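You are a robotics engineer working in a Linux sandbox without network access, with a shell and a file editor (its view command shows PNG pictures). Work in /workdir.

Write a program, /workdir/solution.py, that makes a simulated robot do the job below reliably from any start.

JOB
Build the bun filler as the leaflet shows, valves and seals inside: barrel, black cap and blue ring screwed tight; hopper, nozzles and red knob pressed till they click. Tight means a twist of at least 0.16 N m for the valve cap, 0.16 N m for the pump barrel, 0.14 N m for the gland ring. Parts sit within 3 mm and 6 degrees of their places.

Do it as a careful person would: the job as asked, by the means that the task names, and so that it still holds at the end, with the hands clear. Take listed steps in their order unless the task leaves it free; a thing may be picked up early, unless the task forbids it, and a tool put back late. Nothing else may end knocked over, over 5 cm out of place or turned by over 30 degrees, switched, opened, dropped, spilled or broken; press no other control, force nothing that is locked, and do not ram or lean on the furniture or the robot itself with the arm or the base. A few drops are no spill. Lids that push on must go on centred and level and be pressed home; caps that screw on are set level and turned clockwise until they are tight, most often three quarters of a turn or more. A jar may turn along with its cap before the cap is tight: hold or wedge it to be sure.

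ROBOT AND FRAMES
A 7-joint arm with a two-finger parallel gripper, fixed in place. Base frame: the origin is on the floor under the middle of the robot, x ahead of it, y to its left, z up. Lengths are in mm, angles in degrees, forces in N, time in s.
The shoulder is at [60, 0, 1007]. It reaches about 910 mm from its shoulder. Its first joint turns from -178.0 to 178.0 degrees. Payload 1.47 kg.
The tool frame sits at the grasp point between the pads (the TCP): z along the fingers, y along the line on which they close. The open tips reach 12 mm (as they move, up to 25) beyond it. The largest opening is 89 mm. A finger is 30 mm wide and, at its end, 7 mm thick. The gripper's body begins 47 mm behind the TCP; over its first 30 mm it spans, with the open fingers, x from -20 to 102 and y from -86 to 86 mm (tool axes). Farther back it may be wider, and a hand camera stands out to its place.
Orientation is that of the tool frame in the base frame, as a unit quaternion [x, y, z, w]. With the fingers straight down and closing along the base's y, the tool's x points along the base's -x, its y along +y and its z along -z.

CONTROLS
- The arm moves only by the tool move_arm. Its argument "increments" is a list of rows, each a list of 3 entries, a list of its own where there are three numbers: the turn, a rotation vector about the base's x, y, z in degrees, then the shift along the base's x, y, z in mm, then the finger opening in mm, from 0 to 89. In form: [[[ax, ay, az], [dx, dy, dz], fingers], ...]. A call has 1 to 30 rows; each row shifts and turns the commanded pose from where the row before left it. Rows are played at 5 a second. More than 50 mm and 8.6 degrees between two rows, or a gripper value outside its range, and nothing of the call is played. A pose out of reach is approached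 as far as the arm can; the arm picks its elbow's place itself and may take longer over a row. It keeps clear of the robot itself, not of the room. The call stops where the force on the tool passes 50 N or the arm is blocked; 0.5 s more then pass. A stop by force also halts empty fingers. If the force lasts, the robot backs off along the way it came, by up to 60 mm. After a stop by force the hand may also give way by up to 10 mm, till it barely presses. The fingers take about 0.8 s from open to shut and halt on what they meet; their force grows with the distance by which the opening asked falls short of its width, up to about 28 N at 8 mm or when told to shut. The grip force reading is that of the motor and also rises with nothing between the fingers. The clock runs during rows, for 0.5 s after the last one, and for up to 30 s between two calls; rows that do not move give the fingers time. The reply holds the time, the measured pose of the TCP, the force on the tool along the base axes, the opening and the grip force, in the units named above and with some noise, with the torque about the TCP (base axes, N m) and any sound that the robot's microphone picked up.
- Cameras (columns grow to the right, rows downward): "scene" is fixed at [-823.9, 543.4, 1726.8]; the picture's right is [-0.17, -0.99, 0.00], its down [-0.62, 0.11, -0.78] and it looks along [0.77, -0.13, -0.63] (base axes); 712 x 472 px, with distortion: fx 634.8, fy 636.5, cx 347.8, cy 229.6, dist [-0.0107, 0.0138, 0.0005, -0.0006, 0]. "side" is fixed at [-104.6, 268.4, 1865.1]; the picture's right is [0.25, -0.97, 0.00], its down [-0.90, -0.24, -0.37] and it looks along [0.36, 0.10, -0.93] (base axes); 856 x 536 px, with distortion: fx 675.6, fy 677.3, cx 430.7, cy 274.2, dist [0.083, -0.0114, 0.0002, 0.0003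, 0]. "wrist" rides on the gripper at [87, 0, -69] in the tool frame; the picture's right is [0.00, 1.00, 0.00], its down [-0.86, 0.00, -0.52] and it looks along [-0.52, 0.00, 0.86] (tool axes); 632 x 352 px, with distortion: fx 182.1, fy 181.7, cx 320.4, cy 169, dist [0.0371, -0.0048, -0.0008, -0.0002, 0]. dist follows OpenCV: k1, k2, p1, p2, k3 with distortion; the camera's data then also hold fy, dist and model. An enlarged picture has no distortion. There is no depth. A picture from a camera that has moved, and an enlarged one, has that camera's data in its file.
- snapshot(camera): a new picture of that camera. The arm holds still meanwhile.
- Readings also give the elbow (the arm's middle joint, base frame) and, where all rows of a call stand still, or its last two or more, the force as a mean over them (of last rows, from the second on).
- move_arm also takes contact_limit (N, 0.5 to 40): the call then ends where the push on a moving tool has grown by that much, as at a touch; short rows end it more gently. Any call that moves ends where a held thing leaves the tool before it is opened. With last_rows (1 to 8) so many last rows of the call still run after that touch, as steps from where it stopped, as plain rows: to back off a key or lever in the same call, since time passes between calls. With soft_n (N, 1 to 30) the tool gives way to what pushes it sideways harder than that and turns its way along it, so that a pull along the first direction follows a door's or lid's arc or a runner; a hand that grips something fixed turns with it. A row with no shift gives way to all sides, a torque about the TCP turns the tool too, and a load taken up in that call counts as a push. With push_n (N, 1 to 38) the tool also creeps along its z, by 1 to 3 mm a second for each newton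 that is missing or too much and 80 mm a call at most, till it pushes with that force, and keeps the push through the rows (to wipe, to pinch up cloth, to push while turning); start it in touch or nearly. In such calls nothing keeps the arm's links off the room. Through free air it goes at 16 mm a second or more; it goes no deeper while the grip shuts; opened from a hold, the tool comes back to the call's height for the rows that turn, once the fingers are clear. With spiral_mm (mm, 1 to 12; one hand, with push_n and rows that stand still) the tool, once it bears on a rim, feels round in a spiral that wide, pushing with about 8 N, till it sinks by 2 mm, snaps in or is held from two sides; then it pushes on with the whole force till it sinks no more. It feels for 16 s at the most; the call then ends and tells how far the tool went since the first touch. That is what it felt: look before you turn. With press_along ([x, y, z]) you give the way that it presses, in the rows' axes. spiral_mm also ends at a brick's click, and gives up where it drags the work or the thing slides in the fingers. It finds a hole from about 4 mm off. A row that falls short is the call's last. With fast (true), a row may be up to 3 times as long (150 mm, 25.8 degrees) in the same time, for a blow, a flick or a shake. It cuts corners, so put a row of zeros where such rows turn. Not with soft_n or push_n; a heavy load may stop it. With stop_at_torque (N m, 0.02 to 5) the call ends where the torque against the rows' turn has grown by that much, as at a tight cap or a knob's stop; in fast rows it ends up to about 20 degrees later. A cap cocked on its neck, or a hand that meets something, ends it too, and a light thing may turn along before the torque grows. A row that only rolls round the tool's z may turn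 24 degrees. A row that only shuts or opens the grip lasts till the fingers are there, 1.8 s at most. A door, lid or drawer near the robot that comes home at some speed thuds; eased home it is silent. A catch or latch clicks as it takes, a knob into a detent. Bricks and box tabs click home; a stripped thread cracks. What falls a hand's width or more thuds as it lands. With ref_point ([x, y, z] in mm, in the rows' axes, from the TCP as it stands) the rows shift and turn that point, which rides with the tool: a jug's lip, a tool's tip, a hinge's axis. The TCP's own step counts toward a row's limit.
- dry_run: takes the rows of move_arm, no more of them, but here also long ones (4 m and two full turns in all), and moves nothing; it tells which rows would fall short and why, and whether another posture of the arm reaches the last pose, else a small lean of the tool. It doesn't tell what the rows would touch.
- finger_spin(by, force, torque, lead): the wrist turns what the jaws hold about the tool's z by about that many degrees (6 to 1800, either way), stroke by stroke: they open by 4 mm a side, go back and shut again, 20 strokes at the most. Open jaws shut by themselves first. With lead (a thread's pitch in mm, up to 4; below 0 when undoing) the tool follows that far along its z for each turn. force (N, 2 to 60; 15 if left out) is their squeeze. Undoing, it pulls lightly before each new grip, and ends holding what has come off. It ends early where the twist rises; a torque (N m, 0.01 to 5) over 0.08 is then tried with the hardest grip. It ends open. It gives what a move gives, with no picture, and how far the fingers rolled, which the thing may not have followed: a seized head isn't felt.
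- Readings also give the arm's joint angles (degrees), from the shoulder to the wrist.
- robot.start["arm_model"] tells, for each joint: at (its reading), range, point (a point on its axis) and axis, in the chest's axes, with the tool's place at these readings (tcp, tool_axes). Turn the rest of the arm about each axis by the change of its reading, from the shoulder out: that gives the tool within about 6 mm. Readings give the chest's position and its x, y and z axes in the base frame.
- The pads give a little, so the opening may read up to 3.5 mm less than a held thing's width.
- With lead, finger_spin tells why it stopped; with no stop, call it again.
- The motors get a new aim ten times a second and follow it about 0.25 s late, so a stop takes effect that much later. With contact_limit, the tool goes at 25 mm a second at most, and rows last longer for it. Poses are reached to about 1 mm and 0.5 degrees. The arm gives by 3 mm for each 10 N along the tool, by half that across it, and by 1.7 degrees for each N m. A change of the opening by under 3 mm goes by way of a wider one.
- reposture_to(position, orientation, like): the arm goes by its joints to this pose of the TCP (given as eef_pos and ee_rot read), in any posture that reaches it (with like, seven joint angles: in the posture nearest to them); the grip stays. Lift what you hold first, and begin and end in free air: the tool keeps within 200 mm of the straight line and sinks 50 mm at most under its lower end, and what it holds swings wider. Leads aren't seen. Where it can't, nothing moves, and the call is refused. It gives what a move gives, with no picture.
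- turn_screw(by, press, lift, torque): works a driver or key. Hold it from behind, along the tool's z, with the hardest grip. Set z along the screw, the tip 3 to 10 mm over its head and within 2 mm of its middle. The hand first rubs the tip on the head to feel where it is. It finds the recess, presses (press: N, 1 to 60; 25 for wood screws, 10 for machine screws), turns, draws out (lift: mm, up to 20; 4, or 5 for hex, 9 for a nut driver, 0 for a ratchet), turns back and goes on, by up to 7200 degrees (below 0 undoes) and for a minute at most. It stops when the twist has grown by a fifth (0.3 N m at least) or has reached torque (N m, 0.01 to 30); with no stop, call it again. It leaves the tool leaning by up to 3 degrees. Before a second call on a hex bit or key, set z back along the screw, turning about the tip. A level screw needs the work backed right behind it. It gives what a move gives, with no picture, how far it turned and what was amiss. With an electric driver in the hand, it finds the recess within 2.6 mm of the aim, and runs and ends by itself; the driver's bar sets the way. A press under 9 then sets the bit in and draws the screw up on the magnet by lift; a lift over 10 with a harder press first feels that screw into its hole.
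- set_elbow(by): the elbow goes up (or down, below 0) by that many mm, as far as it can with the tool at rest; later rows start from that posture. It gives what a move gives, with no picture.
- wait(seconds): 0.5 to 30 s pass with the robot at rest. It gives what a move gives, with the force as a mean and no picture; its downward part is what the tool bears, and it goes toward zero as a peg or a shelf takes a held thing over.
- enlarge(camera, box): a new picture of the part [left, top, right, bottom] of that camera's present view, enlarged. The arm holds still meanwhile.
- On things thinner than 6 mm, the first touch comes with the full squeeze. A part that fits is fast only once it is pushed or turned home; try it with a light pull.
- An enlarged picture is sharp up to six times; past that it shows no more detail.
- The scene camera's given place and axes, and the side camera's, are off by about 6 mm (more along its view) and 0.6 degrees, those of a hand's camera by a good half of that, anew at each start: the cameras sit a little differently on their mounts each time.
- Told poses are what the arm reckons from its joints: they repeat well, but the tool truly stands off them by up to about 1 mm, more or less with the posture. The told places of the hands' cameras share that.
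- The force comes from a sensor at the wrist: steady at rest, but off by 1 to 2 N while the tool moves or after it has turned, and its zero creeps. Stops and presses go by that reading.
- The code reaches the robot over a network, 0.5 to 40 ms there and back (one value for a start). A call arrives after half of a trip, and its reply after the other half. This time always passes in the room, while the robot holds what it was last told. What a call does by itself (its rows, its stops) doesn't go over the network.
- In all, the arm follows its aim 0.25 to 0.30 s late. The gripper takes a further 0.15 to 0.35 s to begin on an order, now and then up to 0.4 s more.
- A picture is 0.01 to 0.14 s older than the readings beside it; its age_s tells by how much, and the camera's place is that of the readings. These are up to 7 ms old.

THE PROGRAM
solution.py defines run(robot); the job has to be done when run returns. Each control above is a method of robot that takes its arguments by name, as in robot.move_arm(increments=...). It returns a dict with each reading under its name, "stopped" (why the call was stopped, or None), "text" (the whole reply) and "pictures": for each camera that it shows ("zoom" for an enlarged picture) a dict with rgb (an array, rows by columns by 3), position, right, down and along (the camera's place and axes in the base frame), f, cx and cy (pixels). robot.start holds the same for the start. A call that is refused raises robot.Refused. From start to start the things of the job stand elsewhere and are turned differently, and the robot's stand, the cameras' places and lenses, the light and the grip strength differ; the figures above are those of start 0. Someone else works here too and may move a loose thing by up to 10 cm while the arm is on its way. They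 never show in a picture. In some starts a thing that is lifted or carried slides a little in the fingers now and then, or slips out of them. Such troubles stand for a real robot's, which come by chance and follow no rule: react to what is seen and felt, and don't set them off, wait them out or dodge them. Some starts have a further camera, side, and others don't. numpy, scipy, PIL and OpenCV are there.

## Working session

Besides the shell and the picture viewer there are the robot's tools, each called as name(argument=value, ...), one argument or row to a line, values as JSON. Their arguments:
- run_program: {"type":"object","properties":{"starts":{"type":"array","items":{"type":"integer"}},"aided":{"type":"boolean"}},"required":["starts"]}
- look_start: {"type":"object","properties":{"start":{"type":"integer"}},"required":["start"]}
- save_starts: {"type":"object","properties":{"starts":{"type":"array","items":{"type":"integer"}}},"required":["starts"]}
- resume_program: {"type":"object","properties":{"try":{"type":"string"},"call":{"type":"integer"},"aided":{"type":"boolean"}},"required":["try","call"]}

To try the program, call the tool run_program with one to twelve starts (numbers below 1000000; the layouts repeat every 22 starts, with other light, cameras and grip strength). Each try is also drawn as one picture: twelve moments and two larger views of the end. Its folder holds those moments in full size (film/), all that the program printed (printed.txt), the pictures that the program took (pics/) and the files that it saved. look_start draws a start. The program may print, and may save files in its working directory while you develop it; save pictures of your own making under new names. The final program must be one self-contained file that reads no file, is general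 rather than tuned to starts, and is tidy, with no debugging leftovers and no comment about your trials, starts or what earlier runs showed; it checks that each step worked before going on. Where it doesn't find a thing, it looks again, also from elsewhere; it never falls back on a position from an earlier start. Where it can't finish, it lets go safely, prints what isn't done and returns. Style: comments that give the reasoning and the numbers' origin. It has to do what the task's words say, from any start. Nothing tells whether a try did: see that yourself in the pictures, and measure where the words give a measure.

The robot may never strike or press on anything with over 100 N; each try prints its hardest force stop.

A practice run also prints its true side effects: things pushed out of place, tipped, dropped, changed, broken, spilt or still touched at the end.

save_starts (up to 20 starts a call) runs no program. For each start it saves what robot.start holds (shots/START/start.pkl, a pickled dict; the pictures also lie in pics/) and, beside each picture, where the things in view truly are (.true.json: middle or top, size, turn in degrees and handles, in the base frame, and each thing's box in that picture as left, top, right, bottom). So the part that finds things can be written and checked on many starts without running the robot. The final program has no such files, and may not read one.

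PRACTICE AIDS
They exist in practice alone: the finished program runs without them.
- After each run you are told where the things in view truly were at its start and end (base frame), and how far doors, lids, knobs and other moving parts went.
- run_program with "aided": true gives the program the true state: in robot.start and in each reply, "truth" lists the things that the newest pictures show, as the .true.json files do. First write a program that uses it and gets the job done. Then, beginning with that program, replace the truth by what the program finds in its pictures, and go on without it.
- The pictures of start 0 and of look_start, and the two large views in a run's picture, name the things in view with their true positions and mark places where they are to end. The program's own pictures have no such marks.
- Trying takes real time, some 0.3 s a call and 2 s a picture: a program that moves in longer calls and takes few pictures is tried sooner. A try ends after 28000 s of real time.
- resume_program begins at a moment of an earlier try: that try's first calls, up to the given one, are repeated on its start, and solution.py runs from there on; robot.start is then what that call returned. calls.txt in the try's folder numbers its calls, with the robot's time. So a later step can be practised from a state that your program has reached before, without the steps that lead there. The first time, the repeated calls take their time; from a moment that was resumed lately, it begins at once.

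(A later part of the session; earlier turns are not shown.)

View /workdir/runs/034_start184/film.png

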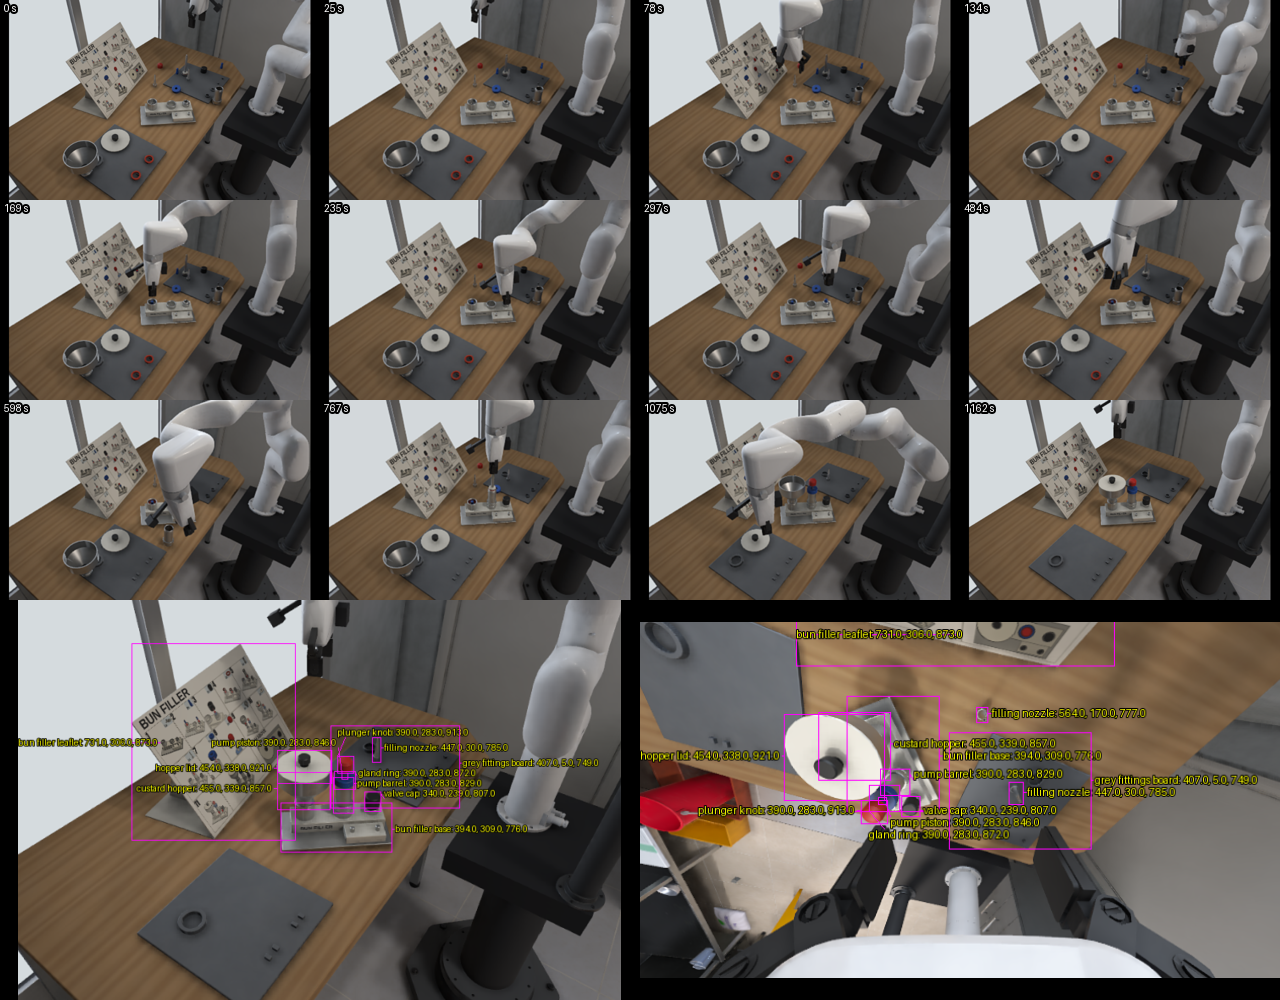

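```bash
cd /workdir && wc -l src/*.py && cat build.sh; ls dev
```

```text
   214 src/a_head.py
   134 src/b_shapes.py
   233 src/c_arm.py
   372 src/d_vision.py
   176 src/e_room.py
   313 src/f_plan.py
    25 src/g_steps.py
   443 src/h_handler.py
   252 src/i_build.py
  2162 total
#!/bin/bash
# ./build.sh final | ./build.sh [python lines appended after the trace]
cd /workdir
if [ "$1" = final ]; then cat src/*.py > solution.py; else { cat src/*.py dev/trace.py; echo "$1"; } > solution.py; fi
python -m py_compile solution.py && rm -rf __pycache__ && wc -l solution.py
basic.py
cal.pkl
caps.pkl
collect.py
exp_head.py
fallen46.pkl
fallen49.pkl
fallen51.pkl
fallen52.pkl
fallen53.pkl
fallen58.pkl
fallen60.pkl
fallen61.pkl
falls.py
fitbase.py
fitparts.py
fits.py
geo.py
hand.py
hand2.py
moves.py
off.py
room44.pkl
room45.pkl
room46.pkl
room47.pkl
room48.pkl
room49.pkl
room50.pkl
room51.pkl
room52.pkl
room53.pkl
room54.pkl
room55.pkl
room56.pkl
room57.pkl
room58.pkl
room59.pkl
room60.pkl
room61.pkl
room62.pkl
room63.pkl
rote.py
shape.py
show.py
sub.py
test_fallen.py
test_fallplan.py
test_find.py
test_ghost.py
test_hold.py
test_legs.py
test_plan.py
test_reach.py
trace.py
tri.py
tri2.py
```

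```bash
cd /workdir && cat src/f_plan.py src/g_steps.py
```

```text
# ----------------------------------------------------------------------------------------
# Planning how to hold a part, so that the hand fits both where it is and where it is to go.
# ----------------------------------------------------------------------------------------

BACK_OFF = 45.0  # the hand comes and goes along its fingers over this length
CLEAR = 2.9  # the least distance that the hand keeps from all that it doesn't grip
HAND_SPAN = 110.0  # the hand with its camera stands out this far from the tool's axis
PITCHES = (0, 3, 6, -6, 12, -12, 20, -20, 30, -30, 40, -40, 50, 60, 68, 90, 110, 125, 135)

Grasp = namedtuple("Grasp", "cost pitch width frame")  # frame: the tool in the part's frame
Access = namedtuple("Access", "cost tool opening part")  # how the open hand gets at a part
Plan = namedtuple("Plan", "grasp take put")

# Taken by its flange, a lying hopper would swing mouth down. In these grasps, from the foot's
# side, the pads' edges also bear on its cone, 23 mm from the flange, and prop it.
FLANGE = 44.6
CRADLES = [Grasp(20 + k, pitch, FLANGE,
                 pose(12.7 * UP, pointing_down(0, pitch)) @ pose((8, 0, past - tip_reach(FLANGE))))
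           for k, (pitch, past) in enumerate(((105, 14), (100, 10), (95, 7.5)))]
# Mouth down, it is taken by its foot; there the fingertips bear on the flange and prop it.
BY_THE_FOOT = Grasp(0, 180, 35.2, pose((9 - tip_reach(35.2)) * UP))

# Upside down, these two are too wide to be turned all the way. They are stood on their rims at
# this tilt, at least 15 degrees past the balance, and sink down the rest as the hand leaves.
TIPPED = {LID: 30, HOPPER: 113}


def on_edge(pitch, opening):
    """The hand at a pitch, with the lowest edges of its fingertips at the origin."""
    edge = pose((15.5 * np.sign(pitch), 0, -tip_reach(opening)))
    return Grasp(0, pitch, opening, pose(rotation=pointing_down(0, pitch)) @ edge)


POKES = [on_edge(pitch, 0) for pitch in (0, 20, -20, 40)]
# The fingers don't fit into a socket, but their corners do. This far apart they pass the
# valve's stem with 2 mm to spare and bear on the seal, 10 mm down, with 3 mm each.
STRADDLE = 16.0
TAMPS = [on_edge(pitch, STRADDLE) for pitch in (45, -45, 35, -35)]


def keeps_off(kind, frame, width):
    """Whether, in a grasp, nothing of the hand but the pads touches the part."""
    hand = apply(frame, hand_points(round(width + 2.4)))
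    return kind.solids[0].distance(hand[kind.bounds.distance(hand) < 1]).min(initial=1) > 0.6


@lru_cache(maxsize=None)
def grasps(kind):
    """The ways to hold a part with the fingers closing square to its axis, the firmest first."""
    ways = CRADLES * (kind is HOPPER)
    for pitch, (low, high, widths, side, handicap) in product(PITCHES, kind.holds):
        heights, widths = np.linspace(low, high, 30), np.linspace(*np.broadcast_to(widths, 2), 30)
        rotation, options = pointing_down(0, pitch), []
        corners = np.array([[-16, 0, 0], [16, 0, 0]]) @ rotation.T
        onward, centred = np.copysign(1, pitch), abs(corners[0, 0])
        lying = resting(kind, *(kind.lying or (90, kind.girth)), 0) @ pose(rotation=turn(90 * onward * UP))
        # A grasp is set by how far down the part the tips' corners reach and how far past its
        # axis. The ground limits the first where the part stands, the second where it lies.
        for bottom in np.unique([-4, 1, 2.2, abs(low) / 2, low, low + 3, (low + high) / 2]):
            at_axis = np.array([-onward * centred, side, bottom - corners[:, 2].min()])
            deepest = (apply(lying, at_axis + corners)[:, 2].min() - 1.7) * (abs(pitch) >= 30)
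            for past in np.unique([min(deepest, 7), min(deepest, 12), 7, 12, 20, 30, centred, 1.6 * centred]):
                tips = at_axis + [onward * past, 0, 0]
                x, _, z = ((np.outer(heights, UP) + [0, side, 0] - tips) @ rotation).T
                held = (abs(x) < 15) & (z < 0.01) & (z > -35)
                firmness = min(held.mean() * (high - low) / min(high - low, 18), 1)
                if past < 4 or firmness < 0.45 or bottom < low and abs(pitch) < 20:
                    continue
                width = widths[held].max()
                frame = pose(tips, rotation) @ pose((0, 0, -tip_reach(width)))
                if keeps_off(kind, frame, width):
                    cost = (handicap + abs(pitch) / 10 + 4 * (1 - firmness) + abs(x[held].mean()) / 12
                            + abs(bottom - low) / 30)
                    marks = [cost, -bottom, min(past - deepest, 1)]
                    options.append((marks, Grasp(cost, pitch, width, frame)))
        kept = []  # a grasp is of no use if another is as good in all three respects
        for marks, grasp in sorted(options, key=lambda option: option[0]):
            if not any(np.all(np.less_equal(other, marks)) for other in kept):
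                kept.append(marks)
                ways.append(grasp)
    return sorted(ways, key=lambda grasp: grasp.cost)


@lru_cache(maxsize=None)
def makeshifts(kind):
    """Ways to pinch a part anywhere, across its axis or end to end, to get it out of a corner."""
    if kind is HOPPER:  # too heavy for that
        return [BY_THE_FOOT]
    heights = np.linspace(3, kind.height - 3, int(kind.height / 15) + 1 + (kind.height > 10))
    places = [(pitch, pose(height * UP, pointing_down(0, pitch)))
              for pitch in range(-165, 181, 15) for height in heights]
    places += [(90, pose((kind.girth - 9, 0, 0), pointing_down(side) @ turn([side, 0, 0])))
               for side in (90, -90)]
    ways = []
    for (pitch, place), side, past in product(places, (0, 11, -11), (9, 4.5)):
        tips = place @ pose((side, 0, past))
        skin = apply(inverse(tips), kind.skin)
        skin = skin[Box((-16, -60, -41), (16, 60, 0)).distance(skin) < 0]
        low, high = skin[:, 1].min(), skin[:, 1].max()
        frame = tips @ pose((0, (low + high) / 2, -tip_reach(min(high - low, WIDE))))
        # Each pad has to bear with its face, 3 mm or more from its edges.
        faced = skin[(abs(skin[:, 0]) < 13) & (skin[:, 2] < -3)]
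        bearing = [faced[abs(faced[:, 1] - y) < 0.5] for y in (low, high)]
        if high - low < 50 and all(map(len, bearing)) and keeps_off(kind, frame, high - low):
            lever = (np.vstack(bearing).mean(0) - apply(inverse(tips), kind.middle))[::2]
            ways.append(Grasp(norm(lever) / 25 + abs(side) / 20 + (9 - past) / 5, pitch, high - low, frame))
    return sorted(ways, key=lambda grasp: grasp.cost)


def suits(grasp, fixing):
    """Whether a part can be mounted in a grasp. To screw, the wrist must roll about its axis."""
    if fixing == "screw":
        return grasp.pitch == 0 and abs(grasp.frame[0, 3]) < 0.1
    return abs(grasp.pitch) <= 30


def steady(grasp, part):
    """Whether a grasp holds a part against its weight. Only the hopper is heavy enough to swing."""
    cradled = any(grasp is cradle for cradle in CRADLES)
    return grasp.width != FLANGE or cradled == (part.axis[2] < 0.95)


def backed_off(tool, by=BACK_OFF):
    return tool @ pose((0, 0, -by))


def squared_up(frame):
    """A round part's frame, turned about its own axis so that its y is level."""
    axis = frame[:3, 2]
    y = unit(np.cross(axis, frame[:3, 3] - SHOULDER) if abs(axis[2]) > 0.9999 else np.cross(UP, axis))
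    return pose(frame[:3, 3], np.stack([np.cross(y, axis), y, axis], 1))


class Planner:
    """Chooses grasps that the arm can reach and for which the hand has room."""

    def __init__(self, arm, room):
        self.arm, self.room = arm, room
        self.refused = []  # poses to which the robot found no way
        self.bumped = []  # poses on the way to which the hand touched something

    def strain(self, tool):
        """How awkward a pose is for the arm; infinite where it can't get there."""
        def count(poses):
            return sum(norm((tool - other)[:3, 3]) < 60 and norm(turn_vector(tool @ inverse(other))) < 25
                       for other in poses)

        posture = self.arm.posture(tool)
        if posture is None or count(self.refused):
            return np.inf
        joints, points = posture
        # The forearm and the wrist's housing are up to 85 mm thick about their axes.
        if self.room.clearance(np.linspace(points[3], points[4], 4), enough=85) < 85:
            return np.inf
        # With the upper arm leaning back the shoulder spins round; near the end of the roll
        # the elbow swings out.
        roll = abs(joints[6])
        return max(8 - joints[1], 0) / 40 + roll / 150 + max(roll - 140, 0) / 15 + count(self.bumped)

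    def access(self, part, grasp, left_out, closing=None):
        """The best turn about a part's axis at which the open hand can come to a grasp, or None.

        closing: a direction within 20 degrees of which the fingers have to close.
        """
        if not steady(grasp, part):
            return None
        best, squared = None, squared_up(part.frame)
        tools = [squared @ pose(rotation=turn(roll * UP)) @ grasp.frame for roll in range(0, 360, 10)]
        tools = [tool for tool in tools if tool[2, 2] < -0.3]  # any flatter, the wrist would meet the table
        tools = [tool for tool in tools if closing is None or abs(tool[:3, 1] @ closing) > 0.94]
        rolls = [abs(to_polar(tool)[3]) / 150 + abs(tool[2, 1]) * 3 for tool in tools]
        for least, tool in sorted(zip(rolls, tools), key=lambda pair: pair[0]):
            if best and least >= best.cost:
                break
            if self.room.clearance(apply(tool, hand_points(round(grasp.width))), left_out, 4) < CLEAR:
                continue
            strain = self.strain(backed_off(tool))
            if np.isinf(strain) or np.isinf(self.strain(tool)):
                continue
            way = [backed_off(tool, by) for by in (0, 12, 28, BACK_OFF)]
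            way += [shifted(tool, 30 * UP), shifted(way[-1], 40 * UP), shifted(way[-1], 90 * UP)]
            tips = apply(tool, [[0, 0, tip_reach(grasp.width) - 5]])
            blind = not in_sight(tips, (way[3] @ CAMERA)[:3, 3], self.room.others(*left_out))[0]
            for gap in (8, 4):
                opening = round(grasp.width + 2 * gap)
                cost = strain + blind + abs(tool[2, 1]) * 3 + (8 - gap) / 8
                for frame in way:
                    clearance = self.room.clearance(apply(frame, hand_points(opening)), left_out, 12)
                    cost += (12 - clearance) / 20
                    if clearance < CLEAR or best and cost >= best.cost:
                        break
                else:
                    best = Access(cost, tool, opening, part)
        return best

    def transfer(self, part, goals, choice):
        """The best of some grasps to take a part and put it in one of the poses, or None."""
        best, least = None, np.inf
        for grasp in choice:
            if grasp.cost > least or best and grasp.cost > best.grasp.cost + 0.75:
                break
            take = self.access(part, grasp, [part])
            for goal in goals if take else ():
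                put = self.access(Thing(part.kind, goal), grasp, [part])
                if put and grasp.cost + take.cost + put.cost < least:
                    best, least = Plan(grasp, take, put), grasp.cost + take.cost + put.cost
                    break
        return best

    def to_seat(self, part, seated, fixing):
        """The way from where a part is straight to its place on the filler, or None."""
        choice = (grasp for grasp in grasps(part.kind) if suits(grasp, fixing)
                  and (fixing != "screw" or self.fits_at(seated, grasp, fixing, [part])))
        return self.transfer(part, [seated.frame], choice)

    def fits_at(self, seated, grasp, fixing, left_out):
        """Whether the hand has room to mount a part; to screw it, it must have room all round."""
        put = self.access(seated, grasp, left_out)
        return put and all(
            self.room.clearance(apply(put.tool @ pose(rotation=turn(roll * UP)), hand_points(put.opening)),
                                left_out, 4) > CLEAR for roll in range(0, 360 * (fixing == "screw"), 15))

    def hindrances(self, part, seated, fixing):
        """What to move when a part can't go straight to its seat, the most promising first, and where to."""
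        def neighbours(thing):
            gaps = {other: norm((other.middle - thing.middle)[:2]) - other.kind.girth
                    for other in self.room.loose if other is not part}
            return [(other, self.room.free_spots(other, thing.middle, HAND_SPAN + other.kind.girth + 10))
                    for other in sorted(gaps, key=gaps.get)[:2] if gaps[other] < HAND_SPAN]

        suitable = [grasp for grasp in grasps(part.kind) if suits(grasp, fixing)]
        if any(self.fits_at(seated, grasp, fixing, [part]) for grasp in suitable):
            return [(part, self.room.free_spots(part))] + neighbours(part)
        return neighbours(seated)

    def laid_down(self, part, tilt, spots):
        """Poses in which a part has room on the spots at that tilt."""
        height = -apply(resting(part.kind, tilt, 0, 0), part.kind.skin)[:, 2].min()
        # With its top more or less toward the robot it is the easiest to stand up from there.
        for spot, skew in product(spots, (70, -70, 100, -100, 30, -30)):
            goal = shifted(resting(part.kind, tilt, height, azimuth_of(spot - SHOULDER) + 90 + skew), spot)
            if self.room.clearance(apply(goal, part.kind.skin) + 3 * UP, [part], 3) > 1:
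                yield goal

    def aside(self, part, spots, anyhow):
        """The way to stand a part on one of the spots or, failing that, to lay it down handier there.

        anyhow: in a makeshift grasp, and if need be tilted as it is.
        """
        kind = part.kind
        choice = list(dropwhile(lambda grasp: not self.access(part, grasp, [part]),
                                makeshifts(kind) if anyhow else grasps(kind)))
        from_above = [grasp for grasp in choice if abs(grasp.pitch) < 90]
        plan = self.transfer(part, [pose(spot) for spot in spots], from_above)
        if choice and not plan and kind.lying:
            handy = (goal for goal in self.laid_down(part, kind.lying[0], spots)
                     if any(self.access(Thing(kind, goal), grasp, [part])
                            for grasp in grasps(kind) if 30 <= grasp.pitch < 90))
            plan = self.transfer(part, list(islice(handy, 10)), choice)
        if not plan and anyhow:
            tilt = TIPPED.get(kind, angle_between(part.axis, UP))
            plan = self.transfer(part, list(self.laid_down(part, tilt, spots)), choice)
        return plan

    def poke(self, part, point, way):
        """A pose with the shut fingertips on a part, over a point, that is free to go a way; or None."""
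        skin = apply(part.frame, part.kind.skin)
        top = skin[norm((skin - point)[:, :2], axis=1) < 16, 2].max(initial=0)
        for poke in POKES:
            access = self.access(Thing(part.kind, pose([*point[:2], top])), poke, [part])
            if access and self.strain(shifted(access.tool, way)) < np.inf:
                hand = apply(access.tool, hand_points(0))
                if self.room.clearance(np.vstack([hand + way / 2, hand + way]), [part], 4) > CLEAR:
                    return access.tool
        return None

    def rockings(self, lid):
        """Points that, pressed down, rock a lid on its knob so that the hand gets at its raised side."""
        knob, options = apply(lid.frame, LID.height * UP), []
        for azimuth in range(0, 360, 20):
            frame = resting(LID, 153, 34.3, azimuth + 90)  # so it rests on its knob and its rim
            frame = shifted(frame, self.room.under(knob) - apply(frame, LID.height * UP) * [1, 1, 0])
            if self.room.clearance(apply(frame, LID.skin) + BOARD * UP, [lid], 1) > 0:
                ways = (self.access(Thing(LID, frame), grasp, [lid])
                        for grasp in makeshifts(LID) if grasp.width < 12)
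                options += [(access.cost, azimuth) for access in islice(filter(None, ways), 1)]
        return [lid.foot + 45 * level(azimuth) for _, azimuth in sorted(options)]

    def shove(self, part):
        """For a part that no grasp gets at: a pose to press on it from, and a way to drag it; or None."""
        for point in self.rockings(part) if part.kind is LID and part.axis[2] < -0.8 else ():
            tool = self.poke(part, point, -30 * UP)
            if tool is not None:
                return tool, np.zeros(3)
        if abs(part.axis[2]) > 0.7 and 0.6 * part.kind.height > part.kind.girth:
            return None  # dragged by its top against a friction of some 0.6, it would topple
        # It is dragged into the open and toward the middle of the arm's reach.
        ways = np.array([length * level(azimuth) for length in (25, 50, 90) for azimuth in range(0, 360, 20)])
        ways = ways[norm(ways, axis=1) < 2 * part.kind.radius]
        ways = ways[within_hull(self.room.table, part.middle + ways, -100)]
        worth = (np.minimum(self.room.roominess(part, part.middle + ways), 150)
                 - abs(norm((part.middle + ways - SHOULDER)[:, :2], axis=1) - 560) / 2)
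        skin = apply(part.frame, part.kind.skin) + 3 * UP
        at_first = self.room.clearance(skin, [part], 0)
        for way in ways[np.argsort(-worth)]:
            swept = np.vstack([skin + k / 4 * way for k in (1, 2, 3, 4)])
            if self.room.clearance(swept, [part], 0) >= at_first:
                tool = self.poke(part, part.middle, way)
                if tool is not None:
                    return tool, way
        return None


# ----------------------------------------------------------------------------------------
# The leaflet's steps, in its order. Heights are those of the part's foot over the table:
# entry, where it meets what it goes onto; rest, down to where the hand lowers it freely;
# seat, where it ends. The fingers don't fit into the sockets, so the inlet valve and the
# seals are let go with the tips on the rim and slide down the last centimetre in the bore.
# ----------------------------------------------------------------------------------------

Step = namedtuple("Step", "name kind port entry rest seat fixing")
STEPS = [
    Step("inlet valve", VALVE, INLET, 72, 48, 38, "drop"),
    Step("outlet valve", VALVE, OUTLET, 62, 38.5, 38, "drop"),
    Step("black cap", CAP, OUTLET, 74, 60, 52, "screw"),
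    Step("hopper seal", SEAL, INLET, 74, 73.3, 56, "drop"),
    Step("barrel seal", SEAL, PUMP, 54, 55.3, 38, "drop"),
    Step("barrel", BARREL, PUMP, 54, 50, 44, "screw"),
    Step("piston", PISTON, PUMP, 134, 44.5, 44, "drop"),
    Step("blue ring", GLAND, PUMP, 169, 130, 124, "screw"),
    Step("red knob", KNOB, PUMP, 169, 165, 160, "click"),
    Step("hopper", HOPPER, INLET, 74, 68, 62, "click"),
    Step("lid", LID, INLET, 172, 166, 164, "press"),
    Step("first nozzle", NOZZLE, SPIGOTS[0], 42, 37, 30, "click"),
    Step("second nozzle", NOZZLE, SPIGOTS[1], 42, 37, 30, "click"),
]
```

```bash
cd /workdir && cat src/h_handler.py
```

```text
# ----------------------------------------------------------------------------------------
# Getting about, looking, and handling parts.
# ----------------------------------------------------------------------------------------

CRUISE = TABLE + 150  # hand and load travel above the tallest loose part, wherever it is moved
SEEN = 0.4  # from close by, a thing that is there shows at least this share of its edges
SLIDE = 27.0  # the longest hold is 31 mm, so a part can slide this far and still be held


class Handler:
    """Finds things with the hand camera, and takes, carries and sets down parts."""

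    def __init__(self, robot):
        self.robot, self.arm, self.room = robot, Arm(robot), Room()
        self.planner = Planner(self.arm, self.room)
        self.lens = robot.start["pictures"]["wrist"]
        # The camera's told place and the TCP's differ by a fixed shift; all here goes by the TCP's.
        self.offset = self.lens["position"] - (self.arm.tool @ CAMERA)[:3, 3]
        self.mount = np.zeros(7)
        self.surveys = 0
        self.held = self.grasp = None  # the part in the fingers, and how it was to be held
        self.gripped = self.in_hand = None  # its pose in the tool frame: at first, and as last seen

    # Travelling

    def outline(self, tool):
        """Points all over the hand and its load with the tool at a pose."""
        points = hand_points(round(self.arm.width))
        if self.held:  # with the 20 mm that a route keeps anyway, this allows for any slide
            points = np.vstack([points, apply(self.in_hand, self.held.kind.skin[::3]) - 10 * tool[2, :3]])
        return apply(tool, points)

    def clearance(self, tool, enough=30):
        return self.room.clearance(self.outline(tool), [self.held], enough)

    def raised(self, tool, height, strict=False):
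        """The pose over this one with hand and load that high, drawn in or leant as reach demands.

        strict: the way between the two has to be free; if none is, the answer is None.
        """
        def lifted(frame):
            return shifted(frame, max(height - self.outline(frame)[:, 2].min(), 0) * UP)

        out, least = level(to_polar(tool)[0]), self.clearance(tool, CLEAR) - 1.5
        for lean, pull in product((0, 10, 20, 30), (0, 10, 25, 50, -25, 80, -50, 120, -100)):
            frame = lifted(pose(tool[:3, 3] - pull * out, turn(lean * np.cross(out, UP)) @ tool[:3, :3]))
            way = polar_path(tool, frame, 8) * strict
            # The more a way slants, the more room it needs, since the load may have slid down.
            needed = least + np.linspace(0, min(abs(pull) / 5 + lean, 12), len(way))
            if self.arm.posture(frame) and all(self.clearance(*pair) >= pair[1] for pair in zip(way, needed)):
                return frame
        return None if strict else lifted(tool)

    def routes(self, goal):
        """Ways from here, over all things, to a pose above the goal; the lowest come first."""
        for strict, detour in product((True, False), (False, True)):
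            for height in np.arange(CRUISE, OVERHEAD, 30):
                first, last = (self.raised(end, height, strict) for end in (self.arm.tool, goal))
                if first is None or last is None:
                    break
                # The detour has the fingers straight down at half reach, where the arm is at ease.
                azimuth, _, z, heading, *_ = (to_polar(first) + to_polar(last)) / 2
                middle = from_polar([azimuth, 540, z, heading, 0, 0]) if detour else first
                route = [first] + polar_path(first, middle) * detour + polar_path(middle, last)
                if (all(self.clearance(frame, 20) >= 20 for frame in route)
                        and not (strict and any(self.arm.posture(frame) is None for frame in route))):
                    yield route
                    break

    def travel_over(self, goal):
        for second_thought in (False, True):
            self.untangle(second_thought)
            for route in self.routes(goal):
                if self.arm.can_follow(route + [goal]):
                    self.arm.move(route)
                    self.arm.raise_elbow()
                    return
        self.planner.refused.append(goal)
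        raise Mishap("the arm has no way to where it should go")

    def approach(self, goal):
        """Moves in among the things, slowly and ready to stop at a touch. Whether it got there."""
        arm, back = self.arm, (self.arm.tool - goal)[:3, 3]
        # Stopped from full speed the hand would run on a little, so the last rows grow shorter.
        frames = [shifted(goal, left * unit(back)) for left in (4, 1, 0) if left <= norm(back)]
        return not arm.play(arm.rows(frames, 5) + [arm.row()], contact_limit=6)

    def come_down(self, goal):
        if not self.approach(goal):
            self.planner.bumped.append(goal)
            raise Mishap("the hand has met something on its way down")

    def untangle(self, anyway):
        """Puts the arm in its plain posture if the shoulder or the wrist has turned over."""
        arm = self.arm
        _, _, shoulder, _, forearm, wrist, roll = arm.reading["joint angles"]
        if anyway or abs(shoulder) > 100 or abs(forearm) > 120 or wrist < 0:
            # On its way by the joints the tool may sink by 50 mm.
            unwound = arm.tool @ pose(rotation=turn((np.clip(roll, -140, 140) - roll) * UP))
            arm.play(arm.rows([self.raised(unwound, height) for height in (CRUISE, OVERHEAD + 20)]))
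            azimuth, _, height, *_ = to_polar(arm.tool)
            if height > OVERHEAD:
                arm.reposture(from_polar([azimuth, 500, height, 0, 0, 0]))

    # Looking

    def photograph(self, box):
        data = self.robot.enlarge(camera="wrist", box=[float(side) for side in box])["pictures"]["zoom"]
        axes = Rotation.from_matrix(np.stack([data["right"], data["down"], data["along"]], 1))
        told = pose(data["position"] - self.offset, axes.as_matrix())
        screens = [Thing(hand_in_view(round(self.arm.width)), told @ inverse(CAMERA))]
        if self.held:
            screens.append(Thing(self.held.kind, screens[0].frame @ self.in_hand))
        return Picture(data, told, self.mount, screens)

    def zoom(self, points, margin=12):
        """A picture just large enough for the points and a margin; six times is the sharpest."""
        q = apply(inverse(self.arm.tool @ CAMERA), points)
        scale = self.lens["f"] / np.maximum(q[:, 2:], 20)
        low, high = ((q[:, :2] - margin) * scale).min(0), ((q[:, :2] + margin) * scale).max(0)
        size = np.array(self.lens["rgb"].shape[1::-1])
        half = size / 2 * np.clip(((high - low) / size).max(), 1 / 6, 1)
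        centre = np.clip((low + high) / 2 + [self.lens["cx"], self.lens["cy"]], half, size - half)
        return self.photograph([*(centre - half), *(centre + half)])

    def viewpoint(self, target, sideways, lean, heading=0):
        """A free tool pose that has the target in the upper part of the view, or None."""
        axes = from_polar([azimuth_of(target - SHOULDER), 0, 0, heading, 0, -lean])
        for distance in (270, 310, 360):
            tool = shifted(axes, target - apply(axes @ CAMERA, distance * unit([sideways, -0.35, 1])))
            high = self.outline(tool)[:, 2].min() >= CRUISE
            if high and self.arm.posture(tool) and self.clearance(tool) >= 30:
                return tool
        return None

    def look_at(self, thing, margins=(12,)):
        """Pictures of a thing from the two places that show most of it from well apart."""
        points = apply(thing.frame, thing.kind.skin[::len(thing.kind.skin) // 150 + 1])
        views = []
        for sideways, lean in product((-0.45, 0, 0.45), (0, 14, -14, 28, -28, 42)):
            tool = self.viewpoint(thing.middle, sideways, lean)
            if tool is not None:
                eye = (tool @ CAMERA)[:3, 3]
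                share = in_sight(points, eye, self.room.others(thing, self.held)).mean() + 0.01
                worth = share / (1 + self.planner.strain(tool) + abs(lean) / 150)
                views.append((worth, tool, eye - thing.middle))
        if not views:
            raise Mishap(f"the camera can't get a view of the {thing.kind.name}")
        pair = max(product(views, views), key=lambda two: two[0][0] * two[1][0]
                   * (1 + min(angle_between(two[0][2], two[1][2]), 40)))
        pictures = []
        for _, tool, _ in sorted(pair, key=lambda view: norm(view[1] - self.arm.tool)):
            self.travel_over(tool)
            pictures += [self.zoom(points, margin) for margin in margins]
        return pictures

    def survey(self, azimuth):
        """Pictures of the whole table along three arcs; each further survey looks from between them."""
        size = np.array(self.lens["rgb"].shape[1::-1])
        shift = wrap(self.surveys * 137) / 180
        self.surveys += 1
        pictures = []
        # Radius, lean, half the arc and number of pictures: they overlap by half and cover the
        # arm's reach. The box is the part of the view above the fingers, enlarged twice.
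        for radius, lean, arc, count in ((460, -12, 50, 5), (560, 8, -63, 8), (620, 30, 56, 8)):
            for angle in azimuth + 10 * shift + np.linspace(-arc, arc, count):
                self.travel_over(from_polar([angle, radius, OVERHEAD, 0, 0, -lean - 8 * shift]))
                pictures.append(self.photograph([*size * (0.27, 0.06), *size * (0.745, 0.535)]))
        return pictures

    def table_azimuth(self):
        """Where, within reach, the scene camera sees wood at the table's height."""
        scene = self.robot.start["pictures"]["scene"]
        told = pose(scene["position"], np.stack([scene["right"], scene["down"], scene["along"]], 1))
        picture = Picture(scene, told, np.zeros(7), [])
        ways = np.array([radius * level(azimuth)
                         for radius in range(500, 800, 50) for azimuth in range(-120, 121, 2)])
        points = ways + [*SHOULDER[:2], TABLE]
        wood = picture.inside(picture.project(points)[0]) & picture.shows("wood", points)
        return azimuth_of(ways[wood].sum(0))

    def get_to_know_room(self):
        """Finds the base, calibrates the camera on it, and finds everything else."""
        room = self.room
        self.untangle(True)
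        for turned in (0, 40, -40):
            pictures = self.survey(self.table_azimuth() + turned)
            room.find_table(pictures)
            room.base = room.find_fixture(BASE, pictures)
            if room.base:
                break
        else:
            raise Mishap("the base is nowhere to be seen")
        self.calibrate(pictures)
        for kind in (LEAFLET, FITTINGS_BOARD, PARTS_BOARD):
            room.furniture += filter(None, [room.find_fixture(kind, pictures)])
        # Only views with the wrist rolled tell a shift of the camera from one of the base.
        rolled = []
        for heading, sideways in ((-125, 0), (-60, 0.4), (60, -0.4), (125, 0)):
            views = (self.viewpoint(room.base.middle, sideways, lean, heading) for lean in (0, 14, 28, 42))
            for tool in islice((tool for tool in views if tool is not None), 1):
                self.travel_over(tool)
                rolled.append(self.zoom(apply(room.base.frame, BASE.skin), 0))
        self.calibrate(pictures + rolled)
        for thing in room.furniture:
            thing.frame = fit(thing, pictures, freedom((3, 3, 0), (0, 0, 1))).frame
        for kind, count in PARTS.items():
            room.loose += room.find_parts(kind, count, pictures)

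    def calibrate(self, pictures):
        """Fits the camera's mount, which is said to be off by some 4 mm and 0.4 degrees."""
        self.room.base = fit(self.room.base, pictures, freedom((5, 5, 0.7), (0, 0, 2)), blur=8,
                             mount_slack=np.array([4, 4, 6, 0.4, 0.4, 0.4, 0.3]))

    def follow_base(self, pictures, slack):
        """Refines the base's pose by the pictures. Whether it is still about where it was."""
        room, on_table = self.room, freedom((slack, slack, 0), (0, 0, slack / 4))
        seen = fit(room.base, pictures, on_table, room.others(self.held), blur=2 * slack)
        if seen.score > SEEN:
            room.base.frame = seen.frame
        return seen.score > SEEN

    def find_base_again(self):
        print("The base isn't where it was; looking for it.")
        room, base = self.room, self.room.base
        pictures = self.look_at(base, margins=(110,))
        found = room.find_fixture(base.kind, pictures, centre=base.middle, radius=200)
        found = found or room.find_fixture(base.kind, self.survey(to_polar(base.frame)[0]))
        if not found:
            raise Mishap("the base is nowhere to be seen")
        base.frame = shifted(found.frame, (base.foot - found.foot) * UP)

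    def inspect(self, part, frames=()):
        """Looks closely at a part, where it was or in the given other poses. Whether it is there."""
        pictures = self.look_at(part, margins=(12, 150))
        close, wide = pictures[::2], pictures[1::2]
        if norm(part.middle - self.room.base.middle) < BASE.radius:
            self.follow_base(pictures, 1)
        search = Search(close, self.room.others(part), heaped=True)

        def fitted(frame, slack=3):
            return search.refine(Thing(part.kind, frame), slack, 3 * slack)

        over = turned_about(part.kind.middle, turn([0, 180, 0]))
        fits = [fitted(frame) for frame in [part.frame] + (list(frames) or [squared_up(part.frame) @ over])]
        if max(thing.score for thing in fits) < CONVINCING:  # it may be askew or pushed a little
            for way in map(level, range(0, 360, 60)):
                askew = turned_about(part.foot + part.kind.girth * way, turn(15 * np.cross(UP, way)))
                fits += [fitted(askew @ frame, 6) for frame in [part.frame] + list(frames)[-1:]]
                fits += [fitted(shifted(part.frame, 9 * way), 6)]
            fits += [fitted(thing.frame) for thing in self.room.find_parts(
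                part.kind, 1, wide, instead=part, centre=part.middle, radius=part.kind.lever)]
        # The pose that it was taken to have gives way only to a clearly better one.
        seen = max(fits, key=lambda thing: thing.score + 0.03 * (thing is fits[0]))
        if seen.score < SEEN:
            return False
        if part.kind is SEAL and seen.axis[2] < 0:  # it is the same either way up
            seen.frame = seen.frame @ over
        part.frame, part.score = seen.frame, seen.score
        self.room.bed(part)
        self.check_neighbours(part, wide)
        return True

    def check_neighbours(self, part, pictures):
        """Finds anew those loose parts round this one that someone has moved."""
        room = self.room
        for thing in [thing for thing in room.loose if thing is not part]:
            others = room.others(thing)
            points = apply(thing.frame, thing.kind.skin[::7])
            clear = [picture for picture in pictures if picture.sees(points, others).mean() > 0.8]
            if clear and fit(thing, clear, freedom((2, 2, 1)), others, blur=2).score < 0.35:
                room.loose.remove(thing)
                found = room.find_parts(thing.kind, 1, pictures, centre=thing.middle, radius=150)
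                # If it isn't found now, it is looked for when its turn comes.
                room.loose += [other for other in found if other.score > CONVINCING]

    def sightings(self, kind):
        """Where a part of a kind may be: where it was, near there, and anywhere on the table."""
        room, ghosts = self.room, []
        for part in [thing for thing in room.loose if thing.kind is kind][:1]:
            room.loose.remove(part)
            yield part
            print(f"The {kind.name} isn't where it was; looking for it.")
            with suppress(Mishap):
                pictures = self.look_at(part, margins=(170,))
                yield from room.find_parts(kind, 1, pictures, centre=part.middle, radius=250)
        for _ in range(3):
            pictures = self.survey(to_polar(room.base.frame)[0])
            for _ in range(2):
                found = room.find_parts(kind, 1, pictures, ghosts)
                ghosts += found
                yield from found

    def find(self, kind, frames):
        """A loose part of a kind, just seen from close by, or None. frames: what else its pose may be."""
        for part in self.sightings(kind):
            self.room.loose.insert(0, part)
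            with suppress(Mishap):
                if self.inspect(part, frames(part)):
                    return part
            self.room.loose.remove(part)
        return None

    # Handling

    def take(self, part, grasp, access):
        """Grips a part, after a last look from just above it."""
        arm, tool = self.arm, access.tool
        arm.opening = access.opening
        self.travel_over(backed_off(tool))
        self.come_down(backed_off(tool))
        skin = apply(part.frame, part.kind.skin)
        picture = self.zoom(skin)
        if picture.sees(skin[::5], self.room.others(part)).mean() > 0.2:  # else a neighbour hides it
            seen = fit(part, [picture], freedom((1.5, 1.5, 0.3)), self.room.things, blur=2)
            if seen.score < SEEN - 0.1:
                raise Mishap(f"the {part.kind.name} has been moved")
            tool, part.frame = shifted(tool, seen.foot - part.foot), seen.frame
        self.come_down(tool)
        arm.settle(tool)
        arm.set_fingers(grasp.width - part.kind.squeeze)
        if not max(grasp.width - 4.5, arm.opening + 1) < arm.width < grasp.width + 3:
            self.let_go(access.opening)
            raise Mishap(f"the fingers didn't close on the {part.kind.name}")
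        # The pads square the part up and centre it between them.
        self.in_hand = inverse(arm.tool) @ part.frame
        pinched = np.array([0, 0, tip_reach(grasp.width) - 5])
        end_to_end = abs(grasp.frame[2, 1]) > 0.5
        squared = swing(self.in_hand[:3, 2], self.in_hand[:3, 2] * ([0, 1, 0] if end_to_end else [1, 0, 1]))
        self.in_hand = turned_about(pinched, squared) @ self.in_hand
        self.in_hand[1, 3] = inverse(grasp.frame)[1, 3]
        self.held, self.grasp, self.gripped = part, grasp, self.in_hand
        self.room.loose.sort(key=lambda thing: thing is not part)

    def lost_hold(self):
        return self.held and self.arm.width < max(self.grasp.width - 6, self.arm.opening + 0.7)

    def lift(self):
        """Lifts the held part off; the limit is the hopper's weight and the sensor's error, twice."""
        arm, name, rest = self.arm, self.held.kind.name, self.arm.tool
        stopped = arm.play(arm.rows([shifted(rest, 25 * UP)], 5), contact_limit=10)
        if self.lost_hold():
            raise Mishap(f"the {name} slipped out")
        if stopped:
            arm.play(arm.rows([rest], 2), contact_limit=6)
            self.let_go(self.grasp.width + 8)
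            raise Mishap(f"the {name} is caught on something")

    def check_hold(self, also=np.zeros((0, 3))):
        """Sees how the part sits in the fingers. Returns the picture, which also shows the points."""
        part = self.held
        if self.lost_hold():
            raise Mishap(f"the {part.kind.name} slipped out")
        picture = self.zoom(np.vstack([apply(self.arm.tool @ self.in_hand, part.kind.skin), also]), 16)
        hand, load = picture.screens
        picture.screens = [hand]
        # Between flat pads a part can slide two ways and swivel; pinched by its wall it also sags.
        sag = 3 if abs(self.in_hand[1, 3]) > 20 else 0.5
        slack = freedom((1.5, sag / 2, 1.5), (sag, 3, sag), hand.frame[:3, :3])
        seen = fit(load, [picture], slack, blur=2)
        # Slid along itself a long part still matches half its edges, so every slide is tried.
        pinched = apply(hand.frame, [0, 0, tip_reach(self.grasp.width) - 5])
        as_taken = hand.frame @ self.gripped
        slips = [turned_about(pinched, turn(angle * hand.frame[:3, 1])) @ shifted(as_taken, -way * UP)
                 for way in np.arange(0, min(part.kind.height, SLIDE), 5) for angle in (0, 9, -9, 18, -18)]
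        slipped = max((fit(Thing(part.kind, frame), [picture], 2 * slack, blur=3) for frame in slips),
                      key=lambda thing: thing.score)
        if slipped.score > seen.score + 0.07:
            seen = slipped
        self.in_hand, part.score = inverse(hand.frame) @ seen.frame, seen.score
        picture.screens = [hand, seen]
        return picture

    def tool_for(self, tool, frame):
        """The pose nearest to this one that gives the held part the foot and the axis of a frame."""
        part = tool @ self.in_hand
        tool = turned_about(part[:3, 3], swing(part[:3, 2], frame[:3, 2])) @ tool
        return shifted(tool, frame[:3, 3] - part[:3, 3])

    def lower(self, goal, limit, unloaded, stride=2.0):
        """Lowers the tool to a pose, stride by stride, until it bears limit newtons or a catch takes.

        A stride adds 6 N at the most, since the arm gives 3 mm for 10 N. Under a load it also
        gives sideways, so each stride steers back over the goal; but where a bore or a peg
        pushes the part aside, the goal yields. Returns how far short of the goal it ended.
        """
        arm, goal, caught = self.arm, goal[:3, 3], self.arm.caught
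        yielded = np.zeros(3)
        for _ in range(int((arm.tool[2, 3] - goal[2] + limit) / stride) + 3):
            *side, push = arm.force - unloaded
            if arm.tool[2, 3] - goal[2] < 0.4 or push > limit or arm.caught > caught or self.lost_hold():
                break
            give = 0.1 * unit([*side, 0]) * max(norm(side) - 1 - 0.08 * push, 0)  # beyond the sensor's error
            yielded = np.clip(yielded + give, -2.5, 2.5)
            way = goal + yielded - arm.tool[:3, 3]
            arm.nudge(give + [*(0.5 * way[:2]), max(min(way[2], -0.8), -stride)])
        if self.lost_hold():
            raise Mishap(f"the {self.held.kind.name} slipped out")
        return arm.tool[2, 3] - goal[2]

    def ease(self, unloaded):
        """Takes the push off, so that the hand doesn't spring when it opens."""
        for _ in range(5):
            load = self.arm.force - unloaded
            if norm(load) > 2.5:
                self.arm.nudge(load * [0.1, 0.1, 0.3])

    def let_go(self, opening):
        """Opens the fingers and draws them back, as far as the arm reaches."""
        if self.held:
            self.held.frame = self.arm.tool @ self.in_hand
        self.held = None
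        self.arm.set_fingers(opening)
        self.arm.play(self.arm.rows([backed_off(self.arm.tool)], 8) + [self.arm.row()])

    def set_down(self, access):
        """Sets the held part down on a free spot, by feel: it is let go wherever it touches."""
        part, above = self.held, shifted(access.tool, (SLIDE + 8) * UP)
        self.travel_over(above)
        if self.approach(above):
            self.check_hold()
            tool = self.tool_for(access.tool, access.part.frame)
            hand = apply(tool, hand_points(access.opening))
            if self.room.clearance(hand, [part]) < 2 or not self.arm.posture(tool):
                tool = access.tool  # it has swivelled too far to be put right; it is taken anew afterwards
            skin = apply(tool @ self.in_hand, part.kind.skin)
            gap = skin[:, 2].min() - self.room.under(access.part.middle)[2]
            if self.approach(shifted(tool, (4 - gap) * UP)):
                self.lower(shifted(tool, (-3 - gap) * UP), 1.5, self.arm.force, 1)
        self.let_go(access.opening)

    def drag(self, part, tool, way):
        """Presses on a part with the shut fingertips, with about 4 N, and drags it a way."""
        arm = self.arm
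        arm.opening = 1.0
        self.travel_over(backed_off(tool))
        self.come_down(shifted(tool, 6 * UP))
        self.lower(shifted(tool, -part.kind.radius * UP), 4, arm.force)
        arm.play(arm.rows([shifted(arm.tool, way)], 4), contact_limit=10)
        part.frame = shifted(part.frame, way)
        self.let_go(arm.opening)
```

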